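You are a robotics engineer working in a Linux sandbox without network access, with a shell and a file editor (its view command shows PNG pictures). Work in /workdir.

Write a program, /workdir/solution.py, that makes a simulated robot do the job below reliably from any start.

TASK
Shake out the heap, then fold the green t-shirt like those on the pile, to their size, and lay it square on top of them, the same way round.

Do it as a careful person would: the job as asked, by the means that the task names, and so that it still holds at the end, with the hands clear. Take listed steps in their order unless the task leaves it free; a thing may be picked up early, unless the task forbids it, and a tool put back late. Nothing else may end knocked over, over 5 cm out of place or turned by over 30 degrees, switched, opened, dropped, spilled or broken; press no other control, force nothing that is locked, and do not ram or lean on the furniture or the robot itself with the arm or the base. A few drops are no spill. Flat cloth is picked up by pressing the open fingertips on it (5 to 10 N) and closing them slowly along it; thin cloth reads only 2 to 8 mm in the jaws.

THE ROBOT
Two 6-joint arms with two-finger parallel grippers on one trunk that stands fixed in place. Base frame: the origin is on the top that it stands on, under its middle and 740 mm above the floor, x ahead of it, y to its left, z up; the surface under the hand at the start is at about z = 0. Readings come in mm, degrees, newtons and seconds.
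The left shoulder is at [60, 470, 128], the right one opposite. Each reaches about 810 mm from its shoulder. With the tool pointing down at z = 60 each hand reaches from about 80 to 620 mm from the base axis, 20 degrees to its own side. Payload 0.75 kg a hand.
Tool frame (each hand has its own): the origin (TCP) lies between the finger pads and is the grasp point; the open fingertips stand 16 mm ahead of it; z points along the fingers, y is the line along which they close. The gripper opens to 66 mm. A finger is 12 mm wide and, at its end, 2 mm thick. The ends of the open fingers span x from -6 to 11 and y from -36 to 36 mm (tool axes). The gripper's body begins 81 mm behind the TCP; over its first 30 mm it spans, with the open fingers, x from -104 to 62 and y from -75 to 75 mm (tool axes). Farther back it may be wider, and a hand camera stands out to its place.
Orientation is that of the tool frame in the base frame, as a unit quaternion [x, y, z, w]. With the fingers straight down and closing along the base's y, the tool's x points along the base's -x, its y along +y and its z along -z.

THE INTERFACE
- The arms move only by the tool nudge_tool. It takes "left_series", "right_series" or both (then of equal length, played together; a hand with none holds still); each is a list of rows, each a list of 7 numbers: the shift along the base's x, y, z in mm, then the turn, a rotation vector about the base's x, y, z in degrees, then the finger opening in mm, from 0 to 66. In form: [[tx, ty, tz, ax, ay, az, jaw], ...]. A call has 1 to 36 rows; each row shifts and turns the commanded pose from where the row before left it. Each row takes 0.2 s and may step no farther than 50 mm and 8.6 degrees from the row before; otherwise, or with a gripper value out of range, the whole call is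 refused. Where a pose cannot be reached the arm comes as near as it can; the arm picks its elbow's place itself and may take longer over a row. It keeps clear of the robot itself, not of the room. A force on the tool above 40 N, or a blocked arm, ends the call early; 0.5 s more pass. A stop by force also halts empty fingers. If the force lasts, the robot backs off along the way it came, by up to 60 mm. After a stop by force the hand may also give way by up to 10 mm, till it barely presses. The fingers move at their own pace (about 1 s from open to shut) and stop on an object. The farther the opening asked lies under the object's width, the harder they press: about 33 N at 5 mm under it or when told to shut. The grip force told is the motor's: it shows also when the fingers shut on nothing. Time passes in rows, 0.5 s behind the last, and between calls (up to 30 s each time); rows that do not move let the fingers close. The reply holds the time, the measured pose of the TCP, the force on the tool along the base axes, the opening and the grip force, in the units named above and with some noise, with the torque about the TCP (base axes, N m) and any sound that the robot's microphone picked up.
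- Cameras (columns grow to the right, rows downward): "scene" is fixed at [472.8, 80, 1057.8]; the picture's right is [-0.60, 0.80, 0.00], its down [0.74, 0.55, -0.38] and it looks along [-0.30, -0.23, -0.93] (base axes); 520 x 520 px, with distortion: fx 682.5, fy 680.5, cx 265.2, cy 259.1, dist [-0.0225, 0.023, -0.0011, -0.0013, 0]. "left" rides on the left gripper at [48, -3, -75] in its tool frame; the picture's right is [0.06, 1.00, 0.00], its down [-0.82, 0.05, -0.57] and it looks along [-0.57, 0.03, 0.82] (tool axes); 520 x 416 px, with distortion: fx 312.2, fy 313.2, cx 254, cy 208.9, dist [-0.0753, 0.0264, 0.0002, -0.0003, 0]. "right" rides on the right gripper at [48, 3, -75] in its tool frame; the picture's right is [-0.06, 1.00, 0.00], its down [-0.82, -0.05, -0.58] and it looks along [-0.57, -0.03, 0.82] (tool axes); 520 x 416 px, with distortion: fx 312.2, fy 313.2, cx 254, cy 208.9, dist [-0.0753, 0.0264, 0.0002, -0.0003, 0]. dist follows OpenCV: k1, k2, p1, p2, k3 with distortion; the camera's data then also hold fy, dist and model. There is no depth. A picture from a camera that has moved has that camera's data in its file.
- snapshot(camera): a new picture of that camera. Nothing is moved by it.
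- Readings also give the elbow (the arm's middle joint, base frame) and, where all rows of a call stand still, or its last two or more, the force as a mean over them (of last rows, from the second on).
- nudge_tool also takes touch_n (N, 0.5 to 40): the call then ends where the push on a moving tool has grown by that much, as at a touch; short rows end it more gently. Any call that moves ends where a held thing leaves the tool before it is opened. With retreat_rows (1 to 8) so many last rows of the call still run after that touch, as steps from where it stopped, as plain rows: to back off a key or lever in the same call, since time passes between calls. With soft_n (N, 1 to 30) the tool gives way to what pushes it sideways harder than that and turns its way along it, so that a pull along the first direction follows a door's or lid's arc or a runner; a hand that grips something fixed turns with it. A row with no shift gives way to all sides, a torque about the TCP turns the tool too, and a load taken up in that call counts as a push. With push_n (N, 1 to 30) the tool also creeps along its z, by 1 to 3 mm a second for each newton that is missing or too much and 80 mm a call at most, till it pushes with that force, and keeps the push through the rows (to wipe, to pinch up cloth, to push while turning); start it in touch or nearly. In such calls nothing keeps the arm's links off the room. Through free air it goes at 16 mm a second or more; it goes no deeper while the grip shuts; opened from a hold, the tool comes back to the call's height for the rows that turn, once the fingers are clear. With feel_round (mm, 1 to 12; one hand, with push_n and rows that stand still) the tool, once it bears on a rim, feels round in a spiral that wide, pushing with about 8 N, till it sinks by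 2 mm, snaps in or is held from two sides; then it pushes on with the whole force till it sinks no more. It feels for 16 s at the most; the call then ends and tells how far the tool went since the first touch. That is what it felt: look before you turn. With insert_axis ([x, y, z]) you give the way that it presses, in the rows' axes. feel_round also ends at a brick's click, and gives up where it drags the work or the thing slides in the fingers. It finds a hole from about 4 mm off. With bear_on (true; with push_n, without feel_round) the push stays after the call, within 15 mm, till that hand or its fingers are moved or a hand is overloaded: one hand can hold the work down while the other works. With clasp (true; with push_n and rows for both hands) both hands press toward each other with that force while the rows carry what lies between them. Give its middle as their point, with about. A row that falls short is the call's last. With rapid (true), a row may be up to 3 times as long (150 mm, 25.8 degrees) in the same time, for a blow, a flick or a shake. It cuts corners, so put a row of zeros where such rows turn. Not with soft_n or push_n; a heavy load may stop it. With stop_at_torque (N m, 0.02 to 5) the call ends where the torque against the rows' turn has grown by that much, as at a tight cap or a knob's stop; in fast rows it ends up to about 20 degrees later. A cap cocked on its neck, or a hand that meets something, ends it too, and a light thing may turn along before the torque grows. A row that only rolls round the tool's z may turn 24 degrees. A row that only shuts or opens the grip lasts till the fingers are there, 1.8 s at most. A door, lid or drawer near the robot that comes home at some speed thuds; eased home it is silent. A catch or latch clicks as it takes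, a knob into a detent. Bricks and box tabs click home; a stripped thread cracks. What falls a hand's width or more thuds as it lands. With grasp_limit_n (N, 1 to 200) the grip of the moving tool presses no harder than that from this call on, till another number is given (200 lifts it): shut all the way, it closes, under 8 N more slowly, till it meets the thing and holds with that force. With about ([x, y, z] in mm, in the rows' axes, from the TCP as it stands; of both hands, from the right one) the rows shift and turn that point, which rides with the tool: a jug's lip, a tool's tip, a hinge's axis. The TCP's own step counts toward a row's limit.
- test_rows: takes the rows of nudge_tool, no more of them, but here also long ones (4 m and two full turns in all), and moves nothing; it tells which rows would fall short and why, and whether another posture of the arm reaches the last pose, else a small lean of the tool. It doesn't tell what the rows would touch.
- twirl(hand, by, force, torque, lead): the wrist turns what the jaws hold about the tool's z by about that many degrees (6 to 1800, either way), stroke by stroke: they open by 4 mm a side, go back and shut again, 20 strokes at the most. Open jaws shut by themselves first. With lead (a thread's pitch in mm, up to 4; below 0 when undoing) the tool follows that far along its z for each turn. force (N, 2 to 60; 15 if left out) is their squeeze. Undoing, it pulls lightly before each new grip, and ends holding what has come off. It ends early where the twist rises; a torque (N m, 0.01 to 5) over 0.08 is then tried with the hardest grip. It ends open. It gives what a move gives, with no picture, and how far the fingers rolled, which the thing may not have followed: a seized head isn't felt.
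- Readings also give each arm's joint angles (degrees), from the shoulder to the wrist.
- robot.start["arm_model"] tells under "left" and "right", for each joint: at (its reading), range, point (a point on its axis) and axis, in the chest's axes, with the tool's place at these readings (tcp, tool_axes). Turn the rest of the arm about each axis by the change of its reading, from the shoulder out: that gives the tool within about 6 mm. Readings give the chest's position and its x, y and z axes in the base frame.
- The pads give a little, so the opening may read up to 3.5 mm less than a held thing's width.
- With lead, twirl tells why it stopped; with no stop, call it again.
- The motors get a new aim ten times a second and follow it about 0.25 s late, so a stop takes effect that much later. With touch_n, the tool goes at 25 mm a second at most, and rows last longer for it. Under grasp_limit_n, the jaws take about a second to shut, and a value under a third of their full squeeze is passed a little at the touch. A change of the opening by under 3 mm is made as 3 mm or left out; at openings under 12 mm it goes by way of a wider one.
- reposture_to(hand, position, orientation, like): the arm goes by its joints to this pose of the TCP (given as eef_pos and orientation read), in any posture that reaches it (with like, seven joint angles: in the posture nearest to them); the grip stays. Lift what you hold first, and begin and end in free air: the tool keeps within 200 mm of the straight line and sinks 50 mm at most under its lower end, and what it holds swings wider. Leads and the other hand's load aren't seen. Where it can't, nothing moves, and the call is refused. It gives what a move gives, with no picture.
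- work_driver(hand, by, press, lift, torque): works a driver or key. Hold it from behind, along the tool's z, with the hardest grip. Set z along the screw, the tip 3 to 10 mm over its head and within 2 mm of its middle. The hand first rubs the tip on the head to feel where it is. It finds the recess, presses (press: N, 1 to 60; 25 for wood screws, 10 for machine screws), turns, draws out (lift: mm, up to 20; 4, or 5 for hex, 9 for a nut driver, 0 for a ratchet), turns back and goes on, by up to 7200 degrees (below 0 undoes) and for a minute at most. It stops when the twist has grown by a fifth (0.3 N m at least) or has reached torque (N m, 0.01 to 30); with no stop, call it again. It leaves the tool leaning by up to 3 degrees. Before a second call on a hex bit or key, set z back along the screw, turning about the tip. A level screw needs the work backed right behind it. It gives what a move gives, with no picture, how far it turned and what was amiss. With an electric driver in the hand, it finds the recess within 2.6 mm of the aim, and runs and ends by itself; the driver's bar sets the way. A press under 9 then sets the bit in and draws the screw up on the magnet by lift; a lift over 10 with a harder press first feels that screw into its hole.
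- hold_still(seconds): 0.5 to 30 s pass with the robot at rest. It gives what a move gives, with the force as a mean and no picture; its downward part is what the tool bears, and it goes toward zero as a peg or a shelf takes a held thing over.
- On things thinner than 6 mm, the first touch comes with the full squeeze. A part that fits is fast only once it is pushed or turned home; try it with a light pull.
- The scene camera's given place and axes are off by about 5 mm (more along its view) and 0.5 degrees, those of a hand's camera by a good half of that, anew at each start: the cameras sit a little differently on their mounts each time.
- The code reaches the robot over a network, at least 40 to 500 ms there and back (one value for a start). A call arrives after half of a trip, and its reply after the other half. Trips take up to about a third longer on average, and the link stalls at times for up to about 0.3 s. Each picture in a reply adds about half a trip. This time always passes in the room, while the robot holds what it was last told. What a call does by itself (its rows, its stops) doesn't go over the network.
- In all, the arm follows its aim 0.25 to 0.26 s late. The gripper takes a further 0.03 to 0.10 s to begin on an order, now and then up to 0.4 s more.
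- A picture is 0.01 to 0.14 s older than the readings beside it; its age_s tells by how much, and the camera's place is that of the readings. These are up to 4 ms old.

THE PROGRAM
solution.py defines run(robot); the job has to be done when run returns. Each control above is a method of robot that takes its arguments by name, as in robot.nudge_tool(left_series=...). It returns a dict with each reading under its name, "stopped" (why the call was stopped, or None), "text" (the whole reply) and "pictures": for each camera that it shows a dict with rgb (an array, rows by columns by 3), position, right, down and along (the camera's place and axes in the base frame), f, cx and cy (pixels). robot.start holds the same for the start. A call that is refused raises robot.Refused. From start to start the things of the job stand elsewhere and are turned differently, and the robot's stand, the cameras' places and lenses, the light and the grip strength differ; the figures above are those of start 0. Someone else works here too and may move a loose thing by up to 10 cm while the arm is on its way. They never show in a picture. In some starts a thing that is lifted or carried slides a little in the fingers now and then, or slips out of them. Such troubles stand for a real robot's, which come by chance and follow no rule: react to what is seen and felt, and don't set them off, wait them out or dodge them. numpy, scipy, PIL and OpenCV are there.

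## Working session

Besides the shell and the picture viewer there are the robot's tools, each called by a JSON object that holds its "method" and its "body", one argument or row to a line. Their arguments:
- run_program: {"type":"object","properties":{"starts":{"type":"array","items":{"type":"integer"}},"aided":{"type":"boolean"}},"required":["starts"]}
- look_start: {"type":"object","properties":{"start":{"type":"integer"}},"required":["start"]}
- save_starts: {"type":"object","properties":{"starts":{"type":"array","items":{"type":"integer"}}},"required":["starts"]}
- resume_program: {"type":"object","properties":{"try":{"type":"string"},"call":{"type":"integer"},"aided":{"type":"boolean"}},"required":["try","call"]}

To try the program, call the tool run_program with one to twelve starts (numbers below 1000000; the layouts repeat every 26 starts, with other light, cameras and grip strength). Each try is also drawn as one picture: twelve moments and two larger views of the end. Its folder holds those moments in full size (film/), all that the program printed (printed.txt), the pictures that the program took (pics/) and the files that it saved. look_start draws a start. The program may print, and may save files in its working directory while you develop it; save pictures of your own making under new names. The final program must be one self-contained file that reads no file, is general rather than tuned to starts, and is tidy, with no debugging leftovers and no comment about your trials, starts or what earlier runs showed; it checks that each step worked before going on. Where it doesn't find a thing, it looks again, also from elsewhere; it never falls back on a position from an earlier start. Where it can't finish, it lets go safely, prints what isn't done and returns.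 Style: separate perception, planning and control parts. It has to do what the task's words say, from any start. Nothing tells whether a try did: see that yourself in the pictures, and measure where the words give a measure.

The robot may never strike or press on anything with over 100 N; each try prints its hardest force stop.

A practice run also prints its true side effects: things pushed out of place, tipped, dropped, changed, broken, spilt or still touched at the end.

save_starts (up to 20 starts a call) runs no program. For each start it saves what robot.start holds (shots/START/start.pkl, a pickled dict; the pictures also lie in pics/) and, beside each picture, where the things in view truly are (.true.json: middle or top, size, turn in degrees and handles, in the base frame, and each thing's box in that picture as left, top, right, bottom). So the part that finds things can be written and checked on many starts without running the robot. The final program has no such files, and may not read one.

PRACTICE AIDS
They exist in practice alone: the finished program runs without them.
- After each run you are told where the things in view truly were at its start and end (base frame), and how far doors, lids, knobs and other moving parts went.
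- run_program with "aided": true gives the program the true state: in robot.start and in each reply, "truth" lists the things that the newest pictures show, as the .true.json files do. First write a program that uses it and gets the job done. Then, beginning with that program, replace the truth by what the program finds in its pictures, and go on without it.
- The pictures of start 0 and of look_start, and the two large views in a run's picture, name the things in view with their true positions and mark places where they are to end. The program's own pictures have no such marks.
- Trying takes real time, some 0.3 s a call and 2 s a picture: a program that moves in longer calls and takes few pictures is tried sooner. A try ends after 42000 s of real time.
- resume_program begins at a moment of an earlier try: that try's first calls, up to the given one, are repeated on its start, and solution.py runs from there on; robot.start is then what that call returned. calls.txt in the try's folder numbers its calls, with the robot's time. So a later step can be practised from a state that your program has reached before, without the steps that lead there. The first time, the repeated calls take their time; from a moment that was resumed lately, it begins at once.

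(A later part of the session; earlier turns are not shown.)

{"method": "run_program", "body": {
  "starts": [402782,438885,422892,491791,462874,464221,451265,483444,459911,425342,492971,469433]
}}

```text
start 402782: the program ran to its end; ended at 1053 s after 514 calls; force stops 0; side effects: none; picture: runs/041_start402782/film.png
truly, at the start (base frame, mm): green t-shirt middle [183.0, -42.0, 32.0], its own corners (two of the hem, then the upper outer ends) [[262.0, -52.0, 1.0], [189.0, -47.0, 1.0], [152.0, 63.0, 1.0], [224.0, -128.0, 1.0]], the middle of its top edge [105.0, -5.0, 5.0], 21% lying open; folded green t-shirt middle [322.0, 291.0, 39.0], turned 105.0 degrees; folded green t-shirt middle [312.0, 280.0, 18.0], turned 102.0 degrees; pile board middle [318.0, 285.0, 4.0], turned 103.0 degrees
truly, at the end (base frame, mm): green t-shirt middle [211.0, -87.0, 9.0], its own corners (two of the hem, then the upper outer ends) [[230.0, 142.0, 9.0], [119.0, 106.0, 11.0], [276.0, -209.0, 2.0], [168.0, -204.0, 5.0]], the middle of its top edge [220.0, -279.0, 2.0], 47% lying open; folded green t-shirt middle [328.0, 287.0, 39.0], turned 112.0 degrees; folded green t-shirt middle [319.0, 280.0, 18.0], turned 108.0 degrees; pile board middle [317.0, 292.0, 4.0], turned 101.0 degrees
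Starting over: the shirt does not lie neatly on the pile
Starting over: the shirt does not lie neatly on the pile
Not done: the pile was not found

start 438885: the program ran to its end; ended at 714 s after 334 calls; force stops 2, the hardest at 56 N; side effects: none; picture: runs/041_start438885/film.png
truly, at the start (base frame, mm): green t-shirt middle [268.0, -141.0, 32.0], its own corners (two of the hem, then the upper outer ends) [[340.0, -175.0, 1.0], [272.0, -148.0, 1.0], [271.0, -31.0, 1.0], [279.0, -235.0, 1.0]], the middle of its top edge [205.0, -82.0, 5.0], 20% lying open; folded green t-shirt middle [319.0, 275.0, 39.0], turned 80.0 degrees; folded green t-shirt middle [309.0, 278.0, 18.0], turned 77.0 degrees; pile board middle [313.0, 271.0, 4.0], turned 78.0 degrees
truly, at the end (base frame, mm): green t-shirt middle [328.0, 269.0, 68.0], its own corners (two of the hem, then the upper outer ends) [[244.0, 236.0, 57.0], [253.0, 327.0, 59.0], [286.0, 252.0, 66.0], [263.0, 300.0, 68.0]], the middle of its top edge [217.0, 295.0, 51.0], 27% lying open; folded green t-shirt middle [309.0, 279.0, 18.0], turned 77.0 degrees; pile board middle [313.0, 272.0, 4.0], turned 78.0 degrees
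Starting over: the shirt does not lie neatly on the pile

start 422892: the program ran to its end; ended at 293 s after 144 calls; force stops 0; side effects: none; picture: runs/041_start422892/film.png
truly, at the start (base frame, mm): green t-shirt middle [137.0, -160.0, 32.0], its own corners (two of the hem, then the upper outer ends) [[216.0, -147.0, 1.0], [145.0, -163.0, 1.0], [79.0, -67.0, 1.0], [200.0, -231.0, 1.0]], the middle of its top edge [52.0, -146.0, 5.0], 21% lying open; folded green t-shirt middle [293.0, 265.0, 39.0], turned 84.0 degrees; folded green t-shirt middle [283.0, 266.0, 18.0], turned 82.0 degrees; pile board middle [287.0, 261.0, 4.0], turned 83.0 degrees
truly, at the end (base frame, mm): green t-shirt middle [319.0, 271.0, 71.0], its own corners (two of the hem, then the upper outer ends) [[281.0, 263.0, 51.0], [258.0, 293.0, 53.0], [280.0, 227.0, 63.0], [245.0, 296.0, 57.0]], the middle of its top edge [187.0, 281.0, 51.0], 27% lying open; folded green t-shirt middle [294.0, 263.0, 39.0], turned 85.0 degrees; folded green t-shirt middle [284.0, 264.0, 18.0], turned 82.0 degrees; pile board middle [287.0, 261.0, 4.0], turned 83.0 degrees

start 491791: the program ran to its end; ended at 1355 s after 702 calls; force stops 0; side effects: none; picture: runs/041_start491791/film.png
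truly, at the start (base frame, mm): green t-shirt middle [160.0, 97.0, 32.0], its own corners (two of the hem, then the upper outer ends) [[81.0, 105.0, 1.0], [154.0, 101.0, 1.0], [193.0, -8.0, 1.0], [118.0, 181.0, 1.0]], the middle of its top edge [239.0, 61.0, 5.0], 21% lying open; advent wreath leaflet middle [307.0, -836.0, 93.0], turned -88.0 degrees; folded green t-shirt middle [80.0, -240.0, 39.0], turned -100.0 degrees; folded green t-shirt middle [90.0, -241.0, 18.0], turned -103.0 degrees; pile board middle [86.0, -236.0, 4.0], turned -101.0 degrees
truly, at the end (base frame, mm): green t-shirt middle [74.0, -236.0, 64.0], its own corners (two of the hem, then the upper outer ends) [[136.0, -223.0, 57.0], [147.0, -310.0, 54.0], [114.0, -241.0, 55.0], [134.0, -279.0, 67.0]], the middle of its top edge [197.0, -250.0, 50.0], 29% lying open; folded green t-shirt middle [80.0, -240.0, 39.0], turned -100.0 degrees; folded green t-shirt middle [90.0, -241.0, 18.0], turned -103.0 degrees; pile board middle [86.0, -236.0, 4.0], turned -101.0 degrees
Starting over: the shirt does not lie neatly on the pile
Starting over: the fingers did not get the cloth
Starting over: the fingers caught a layer too many
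Starting over: the shirt leans on the foot of an arm
Starting over: the shirt does not lie neatly on the pile

start 462874: the program ran to its end; ended at 643 s after 293 calls; force stops 0; side effects: none; picture: runs/041_start462874/film.png
truly, at the start (base frame, mm): green t-shirt middle [232.0, -160.0, 32.0], its own corners (two of the hem, then the upper outer ends) [[311.0, -158.0, 1.0], [238.0, -164.0, 1.0], [185.0, -60.0, 1.0], [284.0, -239.0, 1.0]], the middle of its top edge [148.0, -135.0, 5.0], 20% lying open; folded green t-shirt middle [408.0, 308.0, 39.0], turned 87.0 degrees; folded green t-shirt middle [398.0, 305.0, 18.0], turned 84.0 degrees; pile board middle [402.0, 304.0, 4.0], turned 85.0 degrees
truly, at the end (base frame, mm): green t-shirt middle [419.0, 292.0, 68.0], its own corners (two of the hem, then the upper outer ends) [[341.0, 294.0, 60.0], [360.0, 354.0, 56.0], [398.0, 284.0, 71.0], [350.0, 324.0, 68.0]], the middle of its top edge [307.0, 305.0, 57.0], 27% lying open; folded green t-shirt middle [409.0, 296.0, 39.0], turned 83.0 degrees; folded green t-shirt middle [398.0, 296.0, 18.0], turned 81.0 degrees; pile board middle [402.0, 292.0, 4.0], turned 82.0 degrees
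Starting over: the shirt does not lie neatly on the pile

start 464221: the program ran to its end; ended at 191 s after 100 calls; force stops 0; side effects: none; picture: runs/041_start464221/film.png
truly, at the start (base frame, mm): green t-shirt middle [220.0, -133.0, 32.0], its own corners (two of the hem, then the upper outer ends) [[295.0, -107.0, 1.0], [228.0, -134.0, 1.0], [146.0, -51.0, 1.0], [294.0, -192.0, 1.0]], the middle of its top edge [134.0, -134.0, 5.0], 20% lying open; folded green t-shirt middle [302.0, 280.0, 39.0], turned 87.0 degrees; folded green t-shirt middle [292.0, 281.0, 18.0], turned 85.0 degrees; pile board middle [296.0, 275.0, 4.0], turned 86.0 degrees
truly, at the end (base frame, mm): green t-shirt middle [307.0, 278.0, 66.0], its own corners (two of the hem, then the upper outer ends) [[217.0, 234.0, 53.0], [223.0, 332.0, 55.0], [278.0, 257.0, 73.0], [257.0, 327.0, 77.0]], the middle of its top edge [199.0, 275.0, 51.0], 27% lying open; folded green t-shirt middle [302.0, 280.0, 39.0], turned 87.0 degrees; folded green t-shirt middle [292.0, 281.0, 18.0], turned 85.0 degrees; pile board middle [296.0, 275.0, 4.0], turned 86.0 degrees

start 451265: the program ran to its end; ended at 1377 s after 603 calls; force stops 1, the hardest at 50 N; side effects: none; picture: runs/041_start451265/film.png
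truly, at the start (base frame, mm): green t-shirt middle [86.0, -184.0, 32.0], its own corners (two of the hem, then the upper outer ends) [[165.0, -178.0, 1.0], [92.0, -187.0, 1.0], [34.0, -86.0, 1.0], [142.0, -260.0, 1.0]], the middle of its top edge [1.0, -163.0, 5.0], 20% lying open; folded green t-shirt middle [329.0, 292.0, 39.0], turned 85.0 degrees; folded green t-shirt middle [318.0, 290.0, 18.0], turned 82.0 degrees; pile board middle [323.0, 288.0, 4.0], turned 83.0 degrees
truly, at the end (base frame, mm): green t-shirt middle [374.0, -74.0, -1.0], its own corners (two of the hem, then the upper outer ends) [[466.0, -142.0, -172.0], [417.0, -79.0, 36.0], [242.0, 15.0, 3.0], [282.0, -203.0, 6.0]], the middle of its top edge [220.0, -55.0, 2.0], 31% lying open; folded green t-shirt middle [329.0, 292.0, 39.0], turned 85.0 degrees; folded green t-shirt middle [319.0, 289.0, 18.0], turned 82.0 degrees; pile board middle [323.0, 288.0, 4.0], turned 83.0 degrees
Starting over: the shirt does not lie neatly on the pile
Not done: row 1 steps farther than a row can; nothing moved

start 483444: the program ran to its end; ended at 282 s after 134 calls; force stops 0; side effects: none; picture: runs/041_start483444/film.png
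truly, at the start (base frame, mm): green t-shirt middle [253.0, -191.0, 32.0], its own corners (two of the hem, then the upper outer ends) [[330.0, -173.0, 1.0], [260.0, -194.0, 1.0], [187.0, -102.0, 1.0], [320.0, -257.0, 1.0]], the middle of its top edge [167.0, -183.0, 5.0], 20% lying open; folded green t-shirt middle [375.0, 288.0, 39.0], turned 100.0 degrees; folded green t-shirt middle [364.0, 276.0, 18.0], turned 98.0 degrees; pile board middle [370.0, 282.0, 4.0], turned 99.0 degrees
truly, at the end (base frame, mm): green t-shirt middle [388.0, 301.0, 69.0], its own corners (two of the hem, then the upper outer ends) [[314.0, 247.0, 59.0], [319.0, 368.0, 51.0], [354.0, 285.0, 54.0], [341.0, 301.0, 83.0]], the middle of its top edge [279.0, 270.0, 51.0], 28% lying open; folded green t-shirt middle [375.0, 292.0, 39.0], turned 100.0 degrees; folded green t-shirt middle [364.0, 281.0, 18.0], turned 97.0 degrees; pile board middle [370.0, 287.0, 4.0], turned 98.0 degrees

start 459911: the program ran to its end; ended at 727 s after 362 calls; force stops 0; side effects: none; picture: runs/041_start459911/film.png
truly, at the start (base frame, mm): green t-shirt middle [210.0, -136.0, 32.0], its own corners (two of the hem, then the upper outer ends) [[289.0, -142.0, 1.0], [216.0, -141.0, 1.0], [174.0, -32.0, 1.0], [254.0, -220.0, 1.0]], the middle of its top edge [129.0, -103.0, 5.0], 21% lying open; folded green t-shirt middle [278.0, 294.0, 39.0], turned 81.0 degrees; folded green t-shirt middle [268.0, 296.0, 18.0], turned 78.0 degrees; pile board middle [272.0, 291.0, 4.0], turned 80.0 degrees
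truly, at the end (base frame, mm): green t-shirt middle [288.0, 288.0, 67.0], its own corners (two of the hem, then the upper outer ends) [[193.0, 251.0, 52.0], [216.0, 361.0, 55.0], [262.0, 286.0, 62.0], [228.0, 320.0, 66.0]], the middle of its top edge [182.0, 305.0, 51.0], 27% lying open; folded green t-shirt middle [278.0, 295.0, 39.0], turned 81.0 degrees; folded green t-shirt middle [268.0, 296.0, 18.0], turned 78.0 degrees; pile board middle [272.0, 291.0, 4.0], turned 80.0 degrees
Starting over: the shirt does not lie neatly on the pile

start 425342: the program ran to its end; ended at 1735 s after 785 calls; force stops 1, the hardest at 50 N; side effects: none; picture: runs/041_start425342/film.png
truly, at the start (base frame, mm): green t-shirt middle [215.0, 146.0, 32.0], its own corners (two of the hem, then the upper outer ends) [[137.0, 137.0, 1.0], [209.0, 149.0, 1.0], [271.0, 51.0, 1.0], [156.0, 219.0, 1.0]], the middle of its top edge [301.0, 129.0, 5.0], 21% lying open; advent wreath leaflet middle [293.0, -821.0, 93.0], turned -92.0 degrees
truly, at the end (base frame, mm): green t-shirt middle [240.0, -24.0, 40.0], its own corners (two of the hem, then the upper outer ends) [[245.0, 33.0, 2.0], [222.0, 18.0, 12.0], [213.0, 19.0, 1.0], [311.0, -39.0, 1.0]], the middle of its top edge [227.0, 3.0, 2.0], 18% lying open; folded green t-shirt middle [29.0, -198.0, 39.0], turned -83.0 degrees; advent wreath leaflet middle [293.0, -821.0, 93.0], turned -92.0 degrees; folded green t-shirt middle [40.0, -188.0, 18.0], turned -86.0 degrees; pile board middle [37.0, -199.0, 4.0], turned -84.0 degrees
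Starting over: the shirt does not lie neatly on the pile
Starting over: the fingers caught a layer too many
Starting over: the fingers caught a layer too many
Starting over: the fingers caught a layer too many
Starting over: the fingers caught a layer too many
Starting over: the fingers caught a layer too many
Not done: row 1 steps farther than a row can; nothing moved

start 492971: the program ran to its end; ended at 292 s after 136 calls; force stops 0; side effects: none; picture: runs/041_start492971/film.png
truly, at the start (base frame, mm): green t-shirt middle [201.0, -49.0, 32.0], its own corners (two of the hem, then the upper outer ends) [[278.0, -31.0, 1.0], [208.0, -51.0, 1.0], [136.0, 40.0, 1.0], [268.0, -116.0, 1.0]], the middle of its top edge [115.0, -40.0, 5.0], 20% lying open; folded green t-shirt middle [329.0, 368.0, 39.0], turned 75.0 degrees; folded green t-shirt middle [320.0, 366.0, 18.0], turned 73.0 degrees; pile board middle [323.0, 364.0, 4.0], turned 74.0 degrees
truly, at the end (base frame, mm): green t-shirt middle [341.0, 373.0, 70.0], its own corners (two of the hem, then the upper outer ends) [[251.0, 353.0, 52.0], [316.0, 434.0, 51.0], [278.0, 356.0, 61.0], [283.0, 415.0, 71.0]], the middle of its top edge [221.0, 374.0, 51.0], 26% lying open; folded green t-shirt middle [327.0, 348.0, 39.0], turned 83.0 degrees; folded green t-shirt middle [317.0, 368.0, 18.0], turned 78.0 degrees; pile board middle [323.0, 365.0, 4.0], turned 81.0 degrees

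start 469433: the program ran to its end; ended at 309 s after 128 calls; force stops 0; side effects: none; picture: runs/041_start469433/film.png
truly, at the start (base frame, mm): green t-shirt middle [308.0, -178.0, 32.0], its own corners (two of the hem, then the upper outer ends) [[387.0, -178.0, 1.0], [315.0, -182.0, 1.0], [265.0, -77.0, 1.0], [358.0, -258.0, 1.0]], the middle of its top edge [226.0, -151.0, 5.0], 21% lying open; folded green t-shirt middle [341.0, 308.0, 39.0], turned 98.0 degrees; folded green t-shirt middle [329.0, 297.0, 18.0], turned 96.0 degrees; pile board middle [336.0, 303.0, 4.0], turned 97.0 degrees
truly, at the end (base frame, mm): green t-shirt middle [349.0, 307.0, 67.0], its own corners (two of the hem, then the upper outer ends) [[266.0, 262.0, 56.0], [271.0, 354.0, 55.0], [326.0, 281.0, 67.0], [298.0, 336.0, 83.0]], the middle of its top edge [243.0, 310.0, 51.0], 27% lying open; folded green t-shirt middle [340.0, 305.0, 39.0], turned 96.0 degrees; folded green t-shirt middle [328.0, 296.0, 18.0], turned 94.0 degrees; pile board middle [335.0, 301.0, 4.0], turned 95.0 degrees
```

```bash
cd /workdir; ls; ls runs | tail -30; wc -l src/*.py solution.py
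```

```text
exp
pics
runs
shots
solution.py
src
start0
tools
view
039_start351933
039_start359173
039_start372434
039_start377870
039_start384846
039_start389845
040_start400753
040_start402097
040_start407798
040_start423249
040_start433556
040_start437365
040_start437444
040_start441036
040_start484104
040_start485095
040_start489605
040_start493926
041_start402782
041_start422892
041_start425342
041_start438885
041_start451265
041_start459911
041_start462874
041_start464221
041_start469433
041_start483444
041_start491791
041_start492971
   105 src/a_base.py
   390 src/b_see.py
   348 src/c_plan.py
   188 src/c_ways.py
   203 src/d_move.py
   138 src/dev.py
   536 src/e_task.py
  1770 solution.py
  3678 total
```

```bash
cd /workdir; cat src/a_base.py src/d_move.py
```

```text
"""Shakes out a t-shirt, folds it like those on the pile and lays it on top of them.

The heap is lifted by its sleeves, shaken and laid down face up. One side after the other is folded
under, to the width of the pile. The strip is then lifted by its cross fold and laid on the pile
with the hem end underneath. Each result is looked at; after a setback the shirt is shaken out anew.

Lengths are in mm and angles in degrees, in the robot's base frame.
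"""
import copy
import itertools
import re
from contextlib import suppress
from dataclasses import dataclass, replace
from functools import cache

import cv2
import numpy as np
from scipy.ndimage import map_coordinates
from scipy.optimize import least_squares
from scipy.spatial.transform import Rotation

HANDS = ("left", "right")
SIDE = {"left": 1, "right": -1}

# The flat shirt, measured from the star on its print, which sits a little to the left of its middle.
STAR_ASIDE, COLLAR_AHEAD, COLLAR_ASIDE, SHOULDER_AHEAD, SLEEVE_OUT = 10, 82, 54, 62, 232
HEM_WIDTH, BODY_WIDTH = 304, 310
SIDE_LENGTH = 404  # from the hem to a shoulder
DIAGONAL = 500     # from a corner of the hem to the opposite sleeve's tip
PRINT_ASIDE = 4    # of the whole print, to the left of the middle
PILE_TOP = 50.0


class Setback(Exception):
    """A step did not work; the job goes on from a new look."""


class GiveUp(Exception):
    """The job cannot be finished."""


# ----------------------------------------------------------------------------- geometry

def norm(v):
    return np.linalg.norm(v, axis=-1)


def unit(v):
    return np.asarray(v, float) / max(norm(v), 1e-9)


def direction(angle):
    return np.stack([np.cos(np.radians(angle)), np.sin(np.radians(angle))], -1)


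def heading(v):
    return np.degrees(np.arctan2(v[1], v[0]))


def wrap(angle):
    return (angle + 180) % 360 - 180


def at(xy, z):
    """Points on the table's plan, given a height."""
    xy = np.asarray(xy, float)[..., :2]
    return np.concatenate([xy, np.broadcast_to(z, xy.shape[:-1])[..., None]], -1)


class Frame:
    """Plane coordinates: along an axis, and to the left of it."""

    def __init__(self, origin, angle):
        self.origin, self.angle = np.asarray(origin, float), float(angle)
        self.along, self.across = self.axes = direction(np.array([angle, angle + 90]))

    def world(self, local):
        return self.origin + np.asarray(local, float) @ self.axes

    def local(self, world):
        return (np.asarray(world, float) - self.origin) @ self.axes.T

    def moved(self, shift, turn=0.0):
        other = copy.copy(self)
        Frame.__init__(other, self.origin + shift, self.angle + turn)
        return other


class Box(Frame):
    """The smallest rectangle round some points; its axis is the one nearest to the given angle."""

    def __init__(self, points, angle):
        found = cv2.minAreaRect(np.asarray(points, np.float32))[2]
        super().__init__((0, 0), angle + (found - angle + 45) % 90 - 45)
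        local = self.local(points)
        self.origin, self.size = self.world((local.min(0) + local.max(0)) / 2), np.ptp(local, axis=0)

    def corners(self, margin=0):
        return self.world(np.array([(1, 1), (-1, 1), (-1, -1), (1, -1)]) * (self.size / 2 + margin))

    def grid(self, margin=0, count=7):
        """Points spread evenly over the rectangle."""
        steps = np.linspace(-1, 1, count)
        return self.world(np.array(list(itertools.product(steps, steps))) * (self.size / 2 + margin))


# ----------------------------------------------------------------------------- control

OPEN, EMPTY, RELEASE = 66.0, 1.0, 12.0  # openings: the widest, the most that empty fingers read, what frees the cloth
PRESS, FULL_GRIP = 7.0, 200             # newtons: on the cloth for a pinch; the grip limit that is none
MOST_ROWS, MOST_LAG = 36, 36


class Hands:
    """Moves the hands and keeps track of what they were last told."""

    def __init__(self, robot, planner):
        self.robot, self.planner, self.reading = robot, planner, robot.start
        self.aim = {hand: self.pose(hand) for hand in HANDS}
        self.jaw = {hand: OPEN for hand in HANDS}

    def pose(self, hand):
        axes = Rotation.from_quat([self.reading[hand + "_orientation"]]).as_matrix()
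        return poses_of(self.reading[hand + "_eef_pos"] + TIP * axes[:, :, 2], axes)[0]

    def holds(self, hand):
        return self.jaw[hand] == 0 and self.reading[hand + "_grip_width"] > EMPTY

    def strain(self):
        """By how much the hands are nearer together than they were told to be."""
        return norm(np.subtract(*self.aim.values())[:3]) - norm(np.subtract(*map(self.pose, HANDS))[:3])

    def camera(self, name):
        return Camera(self.robot.snapshot(camera=name)["pictures"][name], name in HANDS)

    def rows(self, hand, poses):
        poses = np.vstack([self.aim[hand], poses])
        axes = axes_of(poses)
        turns = Rotation.from_matrix(axes[1:] @ np.swapaxes(axes[:-1], 1, 2)).as_rotvec(degrees=True)
        shifts = np.diff(poses[:, :3] - TIP * axes[:, :, 2], axis=0)
        return np.c_[shifts, turns, np.full(len(shifts), self.jaw[hand])].tolist()

    def play(self, poses, **options):
        """Sends one row for each pose. A hand that falls short of one goes on from there, and catches up by degrees."""
        while any(map(len, poses.values())):
            series = {hand + "_series": self.rows(hand, way[:MOST_ROWS]) for hand, way in poses.items()}
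            self.reading = self.robot.nudge_tool(**series, **options)
            if self.reading["stopped"]:
                self.aim.update({hand: self.pose(hand) for hand in poses})
                raise Setback(self.reading["stopped"])
            shortfalls = re.findall(r"(left|right) hand out of reach\D*(\d+).*?short by ([\d.]+)", self.reading["text"])
            done = min((int(row) for _, row, _ in shortfalls), default=MOST_ROWS)
            self.aim.update({hand: way[:done][-1] for hand, way in poses.items()})
            poses = {hand: way[done:] for hand, way in poses.items()}
            for hand, _, gap in shortfalls:
                miss = self.pose(hand) - self.aim[hand]
                miss = np.r_[float(gap) * unit(miss[:3]), wrap(miss[3:])]
                made_up = np.arange(1, len(poses[hand]) + 1) / max(norm(miss[:3]) / 3, norm(miss[3:]) / 0.6, 1)
                self.aim[hand] = self.aim[hand] + miss
                poses[hand] = poses[hand] + miss * np.maximum(1 - made_up, 0)[:, None]
            if any(float(gap) > 40 for _, _, gap in shortfalls):
                raise Setback("a pose was out of reach")

    def move(self, waypoints, step=44.0, **options):
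        """Goes through the waypoints together, by this many mm a row at most."""
        ways = {hand: np.vstack([self.aim[hand], way]) for hand, way in waypoints.items()}
        lengths = []
        for way in ways.values():
            way[:, 3] = np.unwrap(way[:, 3], period=360)
            axes = Rotation.from_matrix(axes_of(way))
            turns = np.degrees((axes[1:] * axes[:-1].inv()).magnitude())
            lengths += [norm(np.diff(way[:, :3], axis=0)) / step, turns / 7.5]
        clock = np.r_[0, np.cumsum(np.max(lengths, axis=0) + 1e-6)]
        ticks = np.linspace(0, clock[-1], int(clock[-1]) + 2)[1:]
        self.play({hand: np.transpose([np.interp(ticks, clock, column) for column in way.T])
                   for hand, way in ways.items()}, **options)

    def settle(self, goals):
        """Makes up for what the soft joints leave the fingertips short of their goals."""
        errors = {hand: goal[:2] - self.pose(hand)[:2] for hand, goal in goals.items()}
        if max(map(norm, errors.values())) > 3:
            self.move({hand: shifted(self.aim[hand], np.clip(error, -12, 12)) for hand, error in errors.items()})

    def unwind(self, hand):
        """Takes a hand to its resting place by its joints, if its arm is not in the posture that is planned with."""
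        rest = self.planner.rest(hand)
        joints = np.insert(self.planner.arms[hand].solve([self.pose(hand), rest])[0], 2, 0, axis=1)
        joints[:, ::2] *= -SIDE[hand]  # the left arm reads as the mirror image of the right one
        planned, resting = joints
        if abs(planned - self.reading[hand + "_joint angles"]).max() > 90:
            self.get_clear([hand])
            axes = axes_of(rest)[0]
            position, orientation = rest[:3] - TIP * axes[:, 2], Rotation.from_matrix(axes).as_quat()
            self.reading = self.robot.reposture_to(hand=hand, position=position.tolist(),
                                                   orientation=orientation.tolist(), like=resting.tolist())
            self.aim[hand] = self.pose(hand) if self.reading["stopped"] else rest

    def travel(self, goals):
        """Takes the hands to these poses through free air."""
        for hand in goals:
            self.unwind(hand)
        goals = {h: goal for h, goal in goals.items() if norm(goal[:3] - self.aim[h][:3]) > 1
                 or norm(wrap(goal[3:] - self.aim[h][3:])) > 1}
        self.jaw.update({hand: OPEN for hand in goals if not self.holds(hand)})
        for route in self.planner.routes(self.aim, goals):
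            self.move(route)

    def rest(self, **others):
        """Takes the hands out of the scene camera's view, but for those that are given another pose."""
        self.travel({hand: others.get(hand, self.planner.rest(hand)) for hand in HANDS})
        for hand in set(HANDS) - set(others):
            astray = self.aim[hand] - self.pose(hand)
            if norm(astray[:3]) > 18 or norm(wrap(astray[3:])) > 5:
                self.aim[hand] = shifted(self.pose(hand), (0, 0, 7))

    def work_jaws(self, jaws, rows=1, **options):
        self.jaw.update(jaws)
        self.play({hand: np.tile(self.aim[hand], (rows, 1)) for hand in jaws}, **options)

    def press(self, jaws):
        """Lets the open fingertips sink until they bear on the cloth."""
        for _ in range(4):
            before = {hand: self.pose(hand)[2] for hand in jaws}
            self.work_jaws(jaws, rows=2, push_n=PRESS)
            if all(self.reading[h + "_ft_force"][2] > PRESS or before[h] - self.pose(h)[2] < 1 for h in jaws):
                return

    def touch(self, poses, jaws):
        """Sets the open fingertips down at these poses and presses them on."""
        goals = {hand: shifted(pose, (0, 0, 3) - 7 * axes_of(pose)[0, :, 2]) for hand, pose in poses.items()}
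        self.jaw.update(jaws)
        self.move({hand: [shifted(goal, (0, 0, 25)), goal] for hand, goal in goals.items()}, step=14)
        self.settle(goals)
        self.press(jaws)

    def ease(self, hands):
        """Takes note of how far pressing has moved the fingertips."""
        for hand in hands:
            pointing = axes_of(self.aim[hand])[0, :, 2]
            self.aim[hand] = shifted(self.aim[hand], pointing * ((self.pose(hand) - self.aim[hand])[:3] @ pointing))

    def pinch(self, poses, holds):
        """Shuts the fingertips on the cloth, and again a little farther on where they caught too little."""
        waiting = {hand: holds[hand].thicker for hand in poses}
        for attempt in range(4):
            jaws = {hand: holds[hand].jaw for hand in waiting}
            if attempt:
                self.work_jaws(jaws)
            self.touch({h: shifted(poses[h], 6 * attempt * way * holds[h].inward) for h, way in waiting.items()}, jaws)
            self.work_jaws(dict.fromkeys(waiting, 0), push_n=PRESS)
            self.ease(waiting)
            waiting = {hand: way if self.holds(hand) else 1 for hand, way in waiting.items() if not self.holds(hand)
                       or attempt < 2 and self.reading[hand + "_grip_width"] < holds[hand].thinnest}
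            if not waiting:
                return
        raise Setback("the fingers did not get the cloth")

    def loosen(self, hand, force):
        """Eases a grip to this force for a moment."""
        try:
            self.work_jaws({hand: 0}, rows=4, grasp_limit_n=force)
        finally:
            self.work_jaws({hand: 0}, grasp_limit_n=FULL_GRIP)

    def check_grips(self, hands):
        if not all(map(self.holds, hands)):
            raise Setback("the cloth slipped out of the fingers")

    def carry(self, waypoints, step=30.0):
        self.check_grips(waypoints)
        self.move(waypoints, step)
        self.check_grips(waypoints)

    def steer(self, goals):
        """Carries the cloth to these poses, making up for what the soft joints leave the hands short."""
        for _ in range(3):
            lags = {hand: np.clip(self.aim[hand][:3] - self.pose(hand)[:3], -MOST_LAG, MOST_LAG) for hand in goals}
            self.carry({hand: shifted(goal, lags[hand]) for hand, goal in goals.items()})
            if all(norm(goal[:3] - self.pose(hand)[:3]) < 5 for hand, goal in goals.items()):
                return

    def shake(self, times):
        stroke = np.array([-1, -1, 0, 0] * times)[:, None] * (0, 0, SHAKE_DEPTH, 0, 0, 0)
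        self.play({hand: self.aim[hand] + stroke for hand in filter(self.holds, HANDS)}, rapid=True)

    def let_go(self, retreats):
        self.work_jaws({hand: self.reading[hand + "_grip_width"] + RELEASE for hand in retreats})
        self.move(retreats, step=20)

    def get_clear(self, hands=HANDS):
        """Sets down whatever is still held, opens the fingers and raises them off the cloth."""
        for hand in filter(self.holds, hands):
            low = np.tile(self.aim[hand], (12, 1))
            low[:, 2] = np.linspace(low[0, 2], min(low[0, 2], 40), len(low))
            slack = self.planner.slack(hand, low)[0]
            with suppress(Setback):
                self.move({hand: low[np.logical_and.accumulate(slack >= min(slack[0], 0))]})
        for hand in hands:
            if self.jaw[hand] == 0:
                with suppress(Setback):
                    self.work_jaws({hand: 30})
            if self.aim[hand][2] < APPROACH:
                homeward = unit(self.planner.arms[hand].shoulder[:2] - self.aim[hand][:2])
                raised = [shifted(self.aim[hand], at(back * homeward, APPROACH - self.aim[hand][2]))
                          for back in (0, 25, -25, 50, -50)]
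                with suppress(Setback):
                    self.move({hand: max(raised, key=lambda pose: min(self.planner.slack(hand, pose)[0][0], 20))})
```

```bash
cd /workdir; sed -n 1,420p src/e_task.py
```

```text
# ----------------------------------------------------------------------------- looking

def ring(centre, radius, height):
    return at(centre + np.vstack([share * radius * direction(np.arange(0, 360, 22.5)) for share in (1, 0.6)]), height)


@dataclass
class Sighting:
    """The top of the pile as one hand saw it from above."""

    hand: str
    pose: np.ndarray
    top: Cloth
    box: Box


class Eyes:
    """Finds the pile and the shirt, moving a hand's camera where the scene camera does not suffice."""

    LOOKOUTS = [(300, 270), (300, -270), (130, 250), (130, -250), (300, 0)]

    def __init__(self, hands, planner):
        self.hands, self.planner = hands, planner
        self.offsets = {hand: [] for hand in HANDS}
        self.sighting = None

    def from_above(self, points):
        """Brings a hand's camera over these points; returns that hand."""
        views = {hand: self.planner.viewpoint(hand, points) for hand in HANDS}
        for hand in sorted((hand for hand in HANDS if views[hand][0] < FORBIDDEN), key=lambda hand: views[hand][0]):
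            with suppress(Setback):
                self.hands.rest(**{hand: views[hand][1]})
                return hand
        raise Setback("no hand can look there")

    def likely_piles(self):
        """Places where the pile may be: where it was last, then wherever green cloth with a print shows."""
        def pictures():
            self.hands.rest()
            yield from map(self.hands.camera, ("scene",) + HANDS)
            for place in self.LOOKOUTS:
                yield self.hands.camera(self.from_above(ring(np.array(place), 130, PILE_TOP)))

        if self.planner.pile is not None:
            yield at(self.planner.pile.grid(30), PILE_TOP)
        for camera in pictures():
            for cloth in printed_things(camera, PILE_TOP):
                yield ring(cloth.centre, 130, PILE_TOP)

    def sight_pile(self, points):
        """The best of a few looks at the pile from above these points; None if it is not there."""
        best, fewest = None, 300
        for attempt in range(4):
            hand, middle = self.from_above(points), points.mean(0)[:2]
            found = printed_things(self.hands.camera(hand), PILE_TOP - 12)
            top = min(found, key=lambda cloth: norm(cloth.centre - middle), default=None)
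            if top is None:
                break
            points = ring(top.centre, 140, PILE_TOP)
            if top.star is not None:
                box = Box(top.outline, heading(top.upward()))
                faults = len(top.hidden) + 3 * max(0, norm(box.origin - middle) - 35)
                if faults < fewest and area(top.mask) > 0.75 * box.size.prod() and box.size.max() < 300:
                    best, fewest = Sighting(hand, self.hands.aim[hand], top, box), faults
                points = at(box.grid(20 + 10 * attempt), PILE_TOP)
            if fewest < 20:
                break
        return best

    def star_under(self, hand, place):
        """Where a hand finds the star on the pile from close above this place; None if it cannot."""
        for _ in range(3):
            cost, pose = self.planner.hover(hand, at(place, PILE_TOP))
            if cost >= FORBIDDEN:
                break
            self.hands.rest(**{hand: pose})
            view = TopView(self.hands.camera(hand), PILE_TOP)
            expected, place = place, find_star(view, view.seen & (norm(MAP_POINTS - place) < 90))
            if place is None or norm(place - expected) < 20:
                return place
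        return None

    def find_pile(self):
        """The pile's box. As every camera is a little off, it is placed by the mean of those that see its print."""
        for sighting in filter(None, map(self.sight_pile, self.likely_piles())):
            box, stars, turn = sighting.box, [], 0
            self.planner.pile = box
            for hand in HANDS[::1 if box.origin[1] > 0 else -1]:
                with suppress(Setback):
                    star = self.star_under(hand, stars[0] if stars else sighting.top.star)
                    stars += [] if star is None else [star]
            self.hands.rest()
            for top in printed_things(self.hands.camera("scene"), PILE_TOP):
                if top.star is not None and norm(top.star - sighting.top.star) < 70:
                    stars.append(top.star)
                    whole = Box(top.outline, box.angle)
                    if len(top.hidden) < 100 and abs(whole.size - box.size).max() < 20:
                        turn = 0.8 * (whole.angle - box.angle)
            if stars:
                self.sighting = sighting
                return box.moved(np.mean(stars, 0) - sighting.top.star, turn)
        raise GiveUp("the pile was not found")

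    def top_of_pile(self):
        """What lies on the pile now, seen from where the bare pile was last seen."""
        hand, box = self.sighting.hand, self.sighting.box
        self.hands.rest(**{hand: self.sighting.pose})
        view = TopView(self.hands.camera(hand), PILE_TOP + 15)
        found = [Cloth(view, green) for green in regions(view.green, 12000)]
        if not found:
            raise Setback("the pile is not where it was seen")
        return min(found, key=lambda cloth: norm(cloth.centre - box.origin))

    def table_view(self, camera, height):
        """A top view with the pile blanked out."""
        view, corners = TopView(camera, height), self.planner.pile.corners(PILE_MARGIN)
        eye, level, top = camera.position[:2], camera.position[2], PILE_TOP + 45 * camera.on_hand
        shadow = np.vstack([corners, eye + (corners - eye) * (level - height) / (level - top)])
        blank = region_of(cv2.convexHull(shadow.astype(np.float32))[:, 0])
        view.green &= ~blank
        view.seen &= ~blank
        return view

    def find_shirt(self, height, search=True):
        """The shirt as it lies on the table; None if it is not there. A search goes on with the hands' cameras."""
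        self.hands.rest()
        view, pile = self.table_view(self.hands.camera("scene"), height), self.planner.pile
        for extra_looks, place in enumerate(self.LOOKOUTS[::-1] + [None]):
            found = regions(view.green, 9000)
            if found:
                shirt = Cloth(view, found[0])
                hidden = shirt.hidden[(abs(pile.local(shirt.hidden)) > pile.size / 2 + 22).any(1)]
                if len(hidden) < 40 or extra_looks >= 3:
                    return shirt
                place = hidden[np.argmin(norm(hidden - hidden.mean(0)))]
            elif place is None or not search:
                return None
            with suppress(Setback):
                hand = self.from_above(ring(np.array(place), 110, height))
                camera = self.hands.camera(hand)
                register(camera, self.hands.pose(hand)[:3], view, place)
                view.fill_from(self.table_view(camera, height))

    def usual_offset(self, hand):
        """Where the scene camera has things, less where this hand has found them so far."""
        return np.median(self.offsets[hand][-3:], axis=0) if self.offsets[hand] else np.zeros(2)

    def offset(self, hand, view, focus):
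        """Where the view has the cloth under this hand, less where the hand finds it."""
        offset, agreement = local_offset(self.hands.camera(hand), view, focus, self.usual_offset(hand))
        if agreement > 0.55:
            self.offsets[hand].append(offset)
            return offset
        now = self.table_view(self.hands.camera("scene"), view.height)
        if area(now.green & view.seen & ~grow(view.green, 8)) > 600:
            raise Setback("the cloth is not where it was seen")
        return self.usual_offset(hand)


# ----------------------------------------------------------------------------- the job

# The flaw that is put up with at each attempt: at first with a margin for errors of measuring, at last whatever comes.
ACCEPTED_FLAWS = 0.92, 0.92, 0.96, 1, 1, 1, 1.3, 1.3, np.inf
SPREAD_STEPS = 30
LAY_HEIGHTS = -16, -30, 6, -22, -6  # changes to the spreading stroke, tried in turn until the collar lies open
TRIAL_SPAN, TRIAL_STRAIN, LOOSE_GRIPS = 260, 24, (12, 6, 3)
TUCK_STRIDES, STACK_STRIDES = (1, 1), (1, 2, 3, 3, 2, 1, 1, 1, 1)
DRIFT = -7.0, -3.0       # how far off its aim the shirt tends to come to lie on the pile
TURN_LAG = 2             # and how far it tends to fall short of its turn
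EASY_COST = 150          # above this, the pile is better slid nearer for the stacking
PUSH_JAW, GLIDE = 50, 1  # the opening for that, and the force on the table


def stages(ways, which):
    return {hand: way[which] for hand, way in ways.items()}


class Job:
    def __init__(self, robot):
        self.planner = Planner(robot.start)
        self.hands = Hands(robot, self.planner)
        self.eyes = Eyes(self.hands, self.planner)
        self.lifted = False           # whether the shirt has left the heap that it was found in
        self.stacked = False          # whether it was last let go on the pile
        self.pile_home = None         # where the pile belongs and how it looked there, while it is slid aside
        self.drift = np.array(DRIFT)  # how far off its aim the shirt comes to lie on the pile

    @property
    def pile_side(self):
        return int(np.sign(self.planner.pile.origin[1]))

    @property
    def pile_hand(self):
        return HANDS[self.pile_side < 0]

    @property
    def strip_width(self):
        return min(self.planner.pile.size[1], WIDEST_STRIP)

    @property
    def stacking_aim(self):
        return self.planner.pile.moved(-self.drift, -TURN_LAG * self.pile_side)

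    def room(self, x):
        """How far the table is free toward the pile's side, at this distance ahead."""
        points = self.planner.pile.grid(count=25)
        return np.min(self.pile_side * points[:, 1] + np.maximum(abs(points[:, 0] - x) - 70, 0))

    def cheapest(self, alternatives, lowest=FORBIDDEN):
        best = None
        for holds in alternatives:
            if sum(hold.price for hold in holds.values()) < lowest:
                cost, ways = self.planner.carry(holds)
                if cost < lowest:
                    lowest, best = cost, (ways, holds)
        if best is None:
            raise Setback("the shirt lies out of reach")
        return best

    def take(self, view, alternatives, anchored=False):
        """Pinches the cloth by the cheapest of some holds; returns the hands' poses from there on.

        The ways follow the cloth as the hands find it; anchored ones keep their planned ends.
        """
        ways, holds = self.cheapest(alternatives)
        self.hands.rest(**stages(ways, 0))
        self.hands.move({hand: shifted(way[1], -self.eyes.usual_offset(hand)) for hand, way in ways.items()})
        for hand, way in ways.items() if view else ():
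            share = np.clip(np.linspace(1.5, -1.5, len(way)), 0, 1)[:, None] if anchored else 1
            way[:, :2] -= share * self.eyes.offset(hand, view, way[1, :2])
        self.hands.pinch(stages(ways, 2), holds)
        self.lifted, self.stacked = True, False
        for hand, way in ways.items():
            way[:, 2] += 0.8 * np.clip(self.hands.pose(hand)[2] - way[2, 2] - 1, -10, 10)
        return stages(ways, slice(3, None))

    def put(self, ways, strides=()):
        """Carries the cloth to the end of the ways and lets go; the last legs are steered, each in so many strides."""
        self.hands.carry(stages(ways, slice(-2 - len(strides))))
        for leg, count in enumerate(strides, -3 - len(strides)):
            for share in np.arange(1, count + 1) / count:
                self.hands.steer({hand: blend(way[leg], way[leg + 1], share) for hand, way in ways.items()})
        self.hands.let_go({hand: way[-2:] + self.hands.aim[hand] - way[-3] for hand, way in ways.items()})

    def shake_and_put(self, ways, count, shakes):
        """Carries the cloth up, shakes it, and lays it down along so many last points of its track."""
        self.hands.carry(stages(ways, slice(-count - 2)), step=44)
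        self.hands.shake(shakes)
        self.put(stages(ways, slice(-count - 2, None)))

    def hang(self, shirt, grips, goal, hang):
        ways = self.take(shirt.view, plan_hang(grips, goal, hang), anchored=True)
        self.shake_and_put(ways, len(hang.way), hang.shakes)

    # Shaking out

    def lanes(self, hand, grip):
        """Ways for one hand to lay the shirt out across the table, away from the pile."""
        x, side = 260, self.pile_side
        return [plan_drag(hand, replace(grip, price=grip.price + (540 - start - end) / 2),
                          np.array([x, side * start]), np.array([x, -side * end]))
                for end in (410, 220, 150) for start in (min(130, self.room(x) - 50), 40)]

    def drag_out(self, view, grips):
        alternatives = [lane for grip in grips for hand in HANDS for lane in self.lanes(hand, grip)]
        alternatives.sort(key=lambda holds: sum(hold.price for hold in holds.values()))
        self.shake_and_put(self.take(view, alternatives, anchored=True), len(DRAG_WAY) - 1, 2)

    def drag_by_corner(self, shirt, skip=0):
        """Lays the shirt out by a corner that sticks out, best one on the pile's side, where the last drag began."""
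        def merit(tip):
            return norm(tip[0] - shirt.centre) + 60 * tip[1] + 0.3 * self.pile_side * tip[0][1]

        tips = sorted(shirt.tips() + [(point, 0) for point in shirt.diagonal()], key=merit, reverse=True)
        tips = tips[skip % len(tips):]
        grips = [replace(tip_grip(shirt, tip[0]), price=merit(tips[0]) - merit(tip)) for tip in tips[:6]]
        self.drag_out(shirt.view, grips)

    def hang_by_corners(self, shirt, corners, hang=None):
        """Lays the shirt out from two corners, with what lay underneath on top; returns a frame on their line."""
        left, right = sorted(corners, key=lambda point: -point[1])
        hang = hang or line_hang(np.clip(norm(left - right) + 30, 200, DIAGONAL - 10))
        bulk_ahead = Frame(right, heading(left - right)).local(shirt.centre)[1] < -40
        x = 430 if bulk_ahead else np.interp(hang.span, (280, 450), (135, 170))
        y = self.pile_side * min(-40, self.room(x) - hang.span / 2 - 45, self.room(280) - 240)
        goal = Frame((x, y), 0 if bulk_ahead else 180)
        self.hang(shirt, [tip_grip(shirt, tip, 25) for tip in (left, right)], goal, hang)
        return goal

    def hang_by_sleeves(self, shirt, tips, upward, higher):
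        """Shakes the shirt by its sleeves and lays it down face up, with a stroke back that draws out its collar."""
        collar_ahead = wrap(heading(tips[0] - tips[1]) - heading(upward)) > 0
        x = 275 if collar_ahead else 225
        goal = Frame((x, self.pile_side * np.clip(self.room(x) - 262, -120, -60)), 0 if collar_ahead else 180)
        self.hang(shirt, [tip_grip(shirt, tip) for tip in tips], goal, spread_hang(higher))

    def take_off_pile(self):
        """Draws the shirt off the pile, by a pinch toward where it juts out over that."""
        pile, box, bare = self.planner.pile, self.eyes.sighting.box, self.eyes.sighting.top.view
        top = self.eyes.top_of_pile()
        added = top.mask & top.view.green & bare.seen & ~grow(bare.green, 4)
        if area(added) < 1500 and not self.stacked:
            raise GiveUp("the shirt was not found")
        place = pile.world(np.clip(box.local(MAP_POINTS[added].mean(0)), -60, 60)) if added.any() else pile.origin
        self.drag_out(None, [Hold(at([place], PILE_TOP + 5), pile.angle, unit(pile.origin - place))])

    def untangle(self):
        """Steps that bring out both sleeves, face up, from any tangle; each is sent the shirt as it then lies.

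        Laid out from its diagonal, the shirt is a triangle with a sleeve at its apex. If one end of
        that line was a bunch instead of a corner, the other end and the apex are the hem's corners.
        """
        shirt = yield
        while True:
            for _ in range(4):
                if shirt.length() < DIAGONAL - 45:
                    self.drag_by_corner(shirt)
                    shirt = yield
            line = self.hang_by_corners(shirt, shirt.diagonal())
            shirt = yield
            if shirt.star is None and shirt.lies_open():
                line = self.hang_by_corners(shirt, shirt.triangle(line)[1:])
                shirt = yield
            apex, near, far = shirt.triangle(line)
            hem_ends = [end for end in (near, far) if abs(norm(end - apex) - HEM_WIDTH + 10) < 40]
            if shirt.star is not None or shirt.lies_open():
                length = np.clip(norm(far - apex) + 30, 200, 2 * SLEEVE_OUT + 5)
                self.hang_by_corners(shirt, (apex, far), line_hang(length))
            elif hem_ends:
                self.hang_by_corners(shirt, (apex, max(hem_ends, key=shirt.sharpness)), HEM_HANG)
            else:
                self.drag_by_corner(shirt)
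            shirt = yield

    def spread(self):
        """Shakes the shirt out until it lies face up; returns it with frames on its hem and its chest."""
        lays, setbacks, untangling = 0, 0, None
        for _ in range(SPREAD_STEPS):
            shirt = self.eyes.find_shirt(4, search=not self.stacked)
            sleeves = shirt and shirt.sleeves()
            try:
                if shirt is None:
                    self.take_off_pile()
                elif setbacks >= (2 if self.lifted else 3):
                    self.drag_by_corner(shirt, max(setbacks - 3, 0))
                elif not self.lifted:
                    self.hang_by_sleeves(shirt, shirt.diagonal(), self.planner.pile.along, 0)
                elif ends := shirt.ends():
                    return shirt, *ends
                elif sleeves and lays < len(LAY_HEIGHTS):
                    lays, untangling = lays + 1, None
                    self.hang_by_sleeves(shirt, *sleeves, LAY_HEIGHTS[lays - 1])
                else:
                    if untangling is None or shirt.tee():
                        lays, untangling = 0, self.untangle()
                        next(untangling)
                    untangling.send(shirt)
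                setbacks = 0
            except Setback:
                setbacks, untangling = setbacks + 1, None
                self.recover()
        raise GiveUp("the shirt could not be spread out")

    def recover(self):
        """Lays out on the table whatever a hand still holds, and gets the hands clear."""
        holding = sorted(filter(self.hands.holds, HANDS), key=lambda hand: hand == self.pile_hand)
        if holding and self.hands.aim[holding[0]][2] > PILE_TOP:
            hand = holding[0]
            with suppress(Setback):
                self.hands.get_clear([other for other in HANDS if other != hand])
                ways = self.cheapest(self.lanes(hand, Hold(at([(260, 100 * SIDE[hand])], 150), 0, None)))[0]
                self.hands.rest(**stages(ways, -len(DRAG_WAY) - 2))
                self.shake_and_put(stages(ways, slice(-len(DRAG_WAY) - 2, None)), len(DRAG_WAY) - 1, 2)
        self.hands.get_clear()

    # Folding

    def fold_first_side(self, shirt, hem, chest):
        """Folds one side under, and lays the shirt across the table with its collar to the right."""
        half = self.strip_width / 2
        middle = np.mean([-STAR_ASIDE, chest.local(shirt.collar(chest.angle))[1, 1] + COLLAR_ASIDE])
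        shoulder = shirt.end(chest, middle - half - SHOULDER_SPARE, 1)
        shoulder -= max(chest.local(shoulder)[0] - SHOULDER_AHEAD, 0) * chest.along
        grips = [line_grip(shirt.end(hem, -half - HEM_SPARE, -1), hem.along, HEM_DEEPER),
                 line_grip(shoulder, -chest.along)]
        side = self.pile_side
        goal = Frame((260 - 25 * side - half, side * min(-87 - 8 * side, self.room(260) - 240 + 12 * side)), 180)
        near, far = sorted((grip.track[0, :2] for grip in grips), key=lambda point: point[0])
        pull = max(TRIAL_SPAN - norm(far - near), 0) * unit(far - near)
        hang = line_hang(SIDE_LENGTH - HEM_DEEPER)
        grips = [led(grip, pull * (grip.track[0, 0] > near[0])) for grip in grips]
        ways = self.take(shirt.view, plan_hang(grips, goal, hang), anchored=True)
        self.trial_pull(stages(ways, 0))
        self.shake_and_put(ways, len(hang.way), hang.shakes)

    def trial_pull(self, poses):
        """Draws hem and shoulder apart; if the cloth resists, the shoulder's pinch has caught a layer underneath."""
        pinches, slack = dict(self.hands.aim), self.hands.strain()
        self.hands.carry(poses)
        for force in LOOSE_GRIPS:
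            if self.hands.strain() - slack > TRIAL_STRAIN:
                self.hands.loosen("right", force)
        if self.hands.strain() - slack > TRIAL_STRAIN:
            self.hands.move({hand: shifted(pose, 0.3 * (pinches[hand] - pose)[:2]) for hand, pose in poses.items()})
            self.hands.get_clear(["right"])
            raise Setback("the fingers caught a layer too many")

    def folded_so_far(self, height, least, most, fill):
        """The shirt, if it lies straight across the table, face up and with a width between these."""
        shirt = self.eyes.find_shirt(height)
        if shirt is not None and shirt.star is not None and area(shirt.print) > 1800 and shirt.upward()[1] < -0.8:
            edge = shirt.long_edge(-90, -1)
            length, width = np.ptp(edge.local(shirt.outline), axis=0)
            if 385 < length < 465 and least < width < most and area(shirt.mask) > fill * length * width:
                return shirt, edge
        raise Setback("a side did not fold straight")

    def fold_second_side(self):
        """Tucks the other side under, along a line that weighs the shirt's middle against the strip's width."""
```

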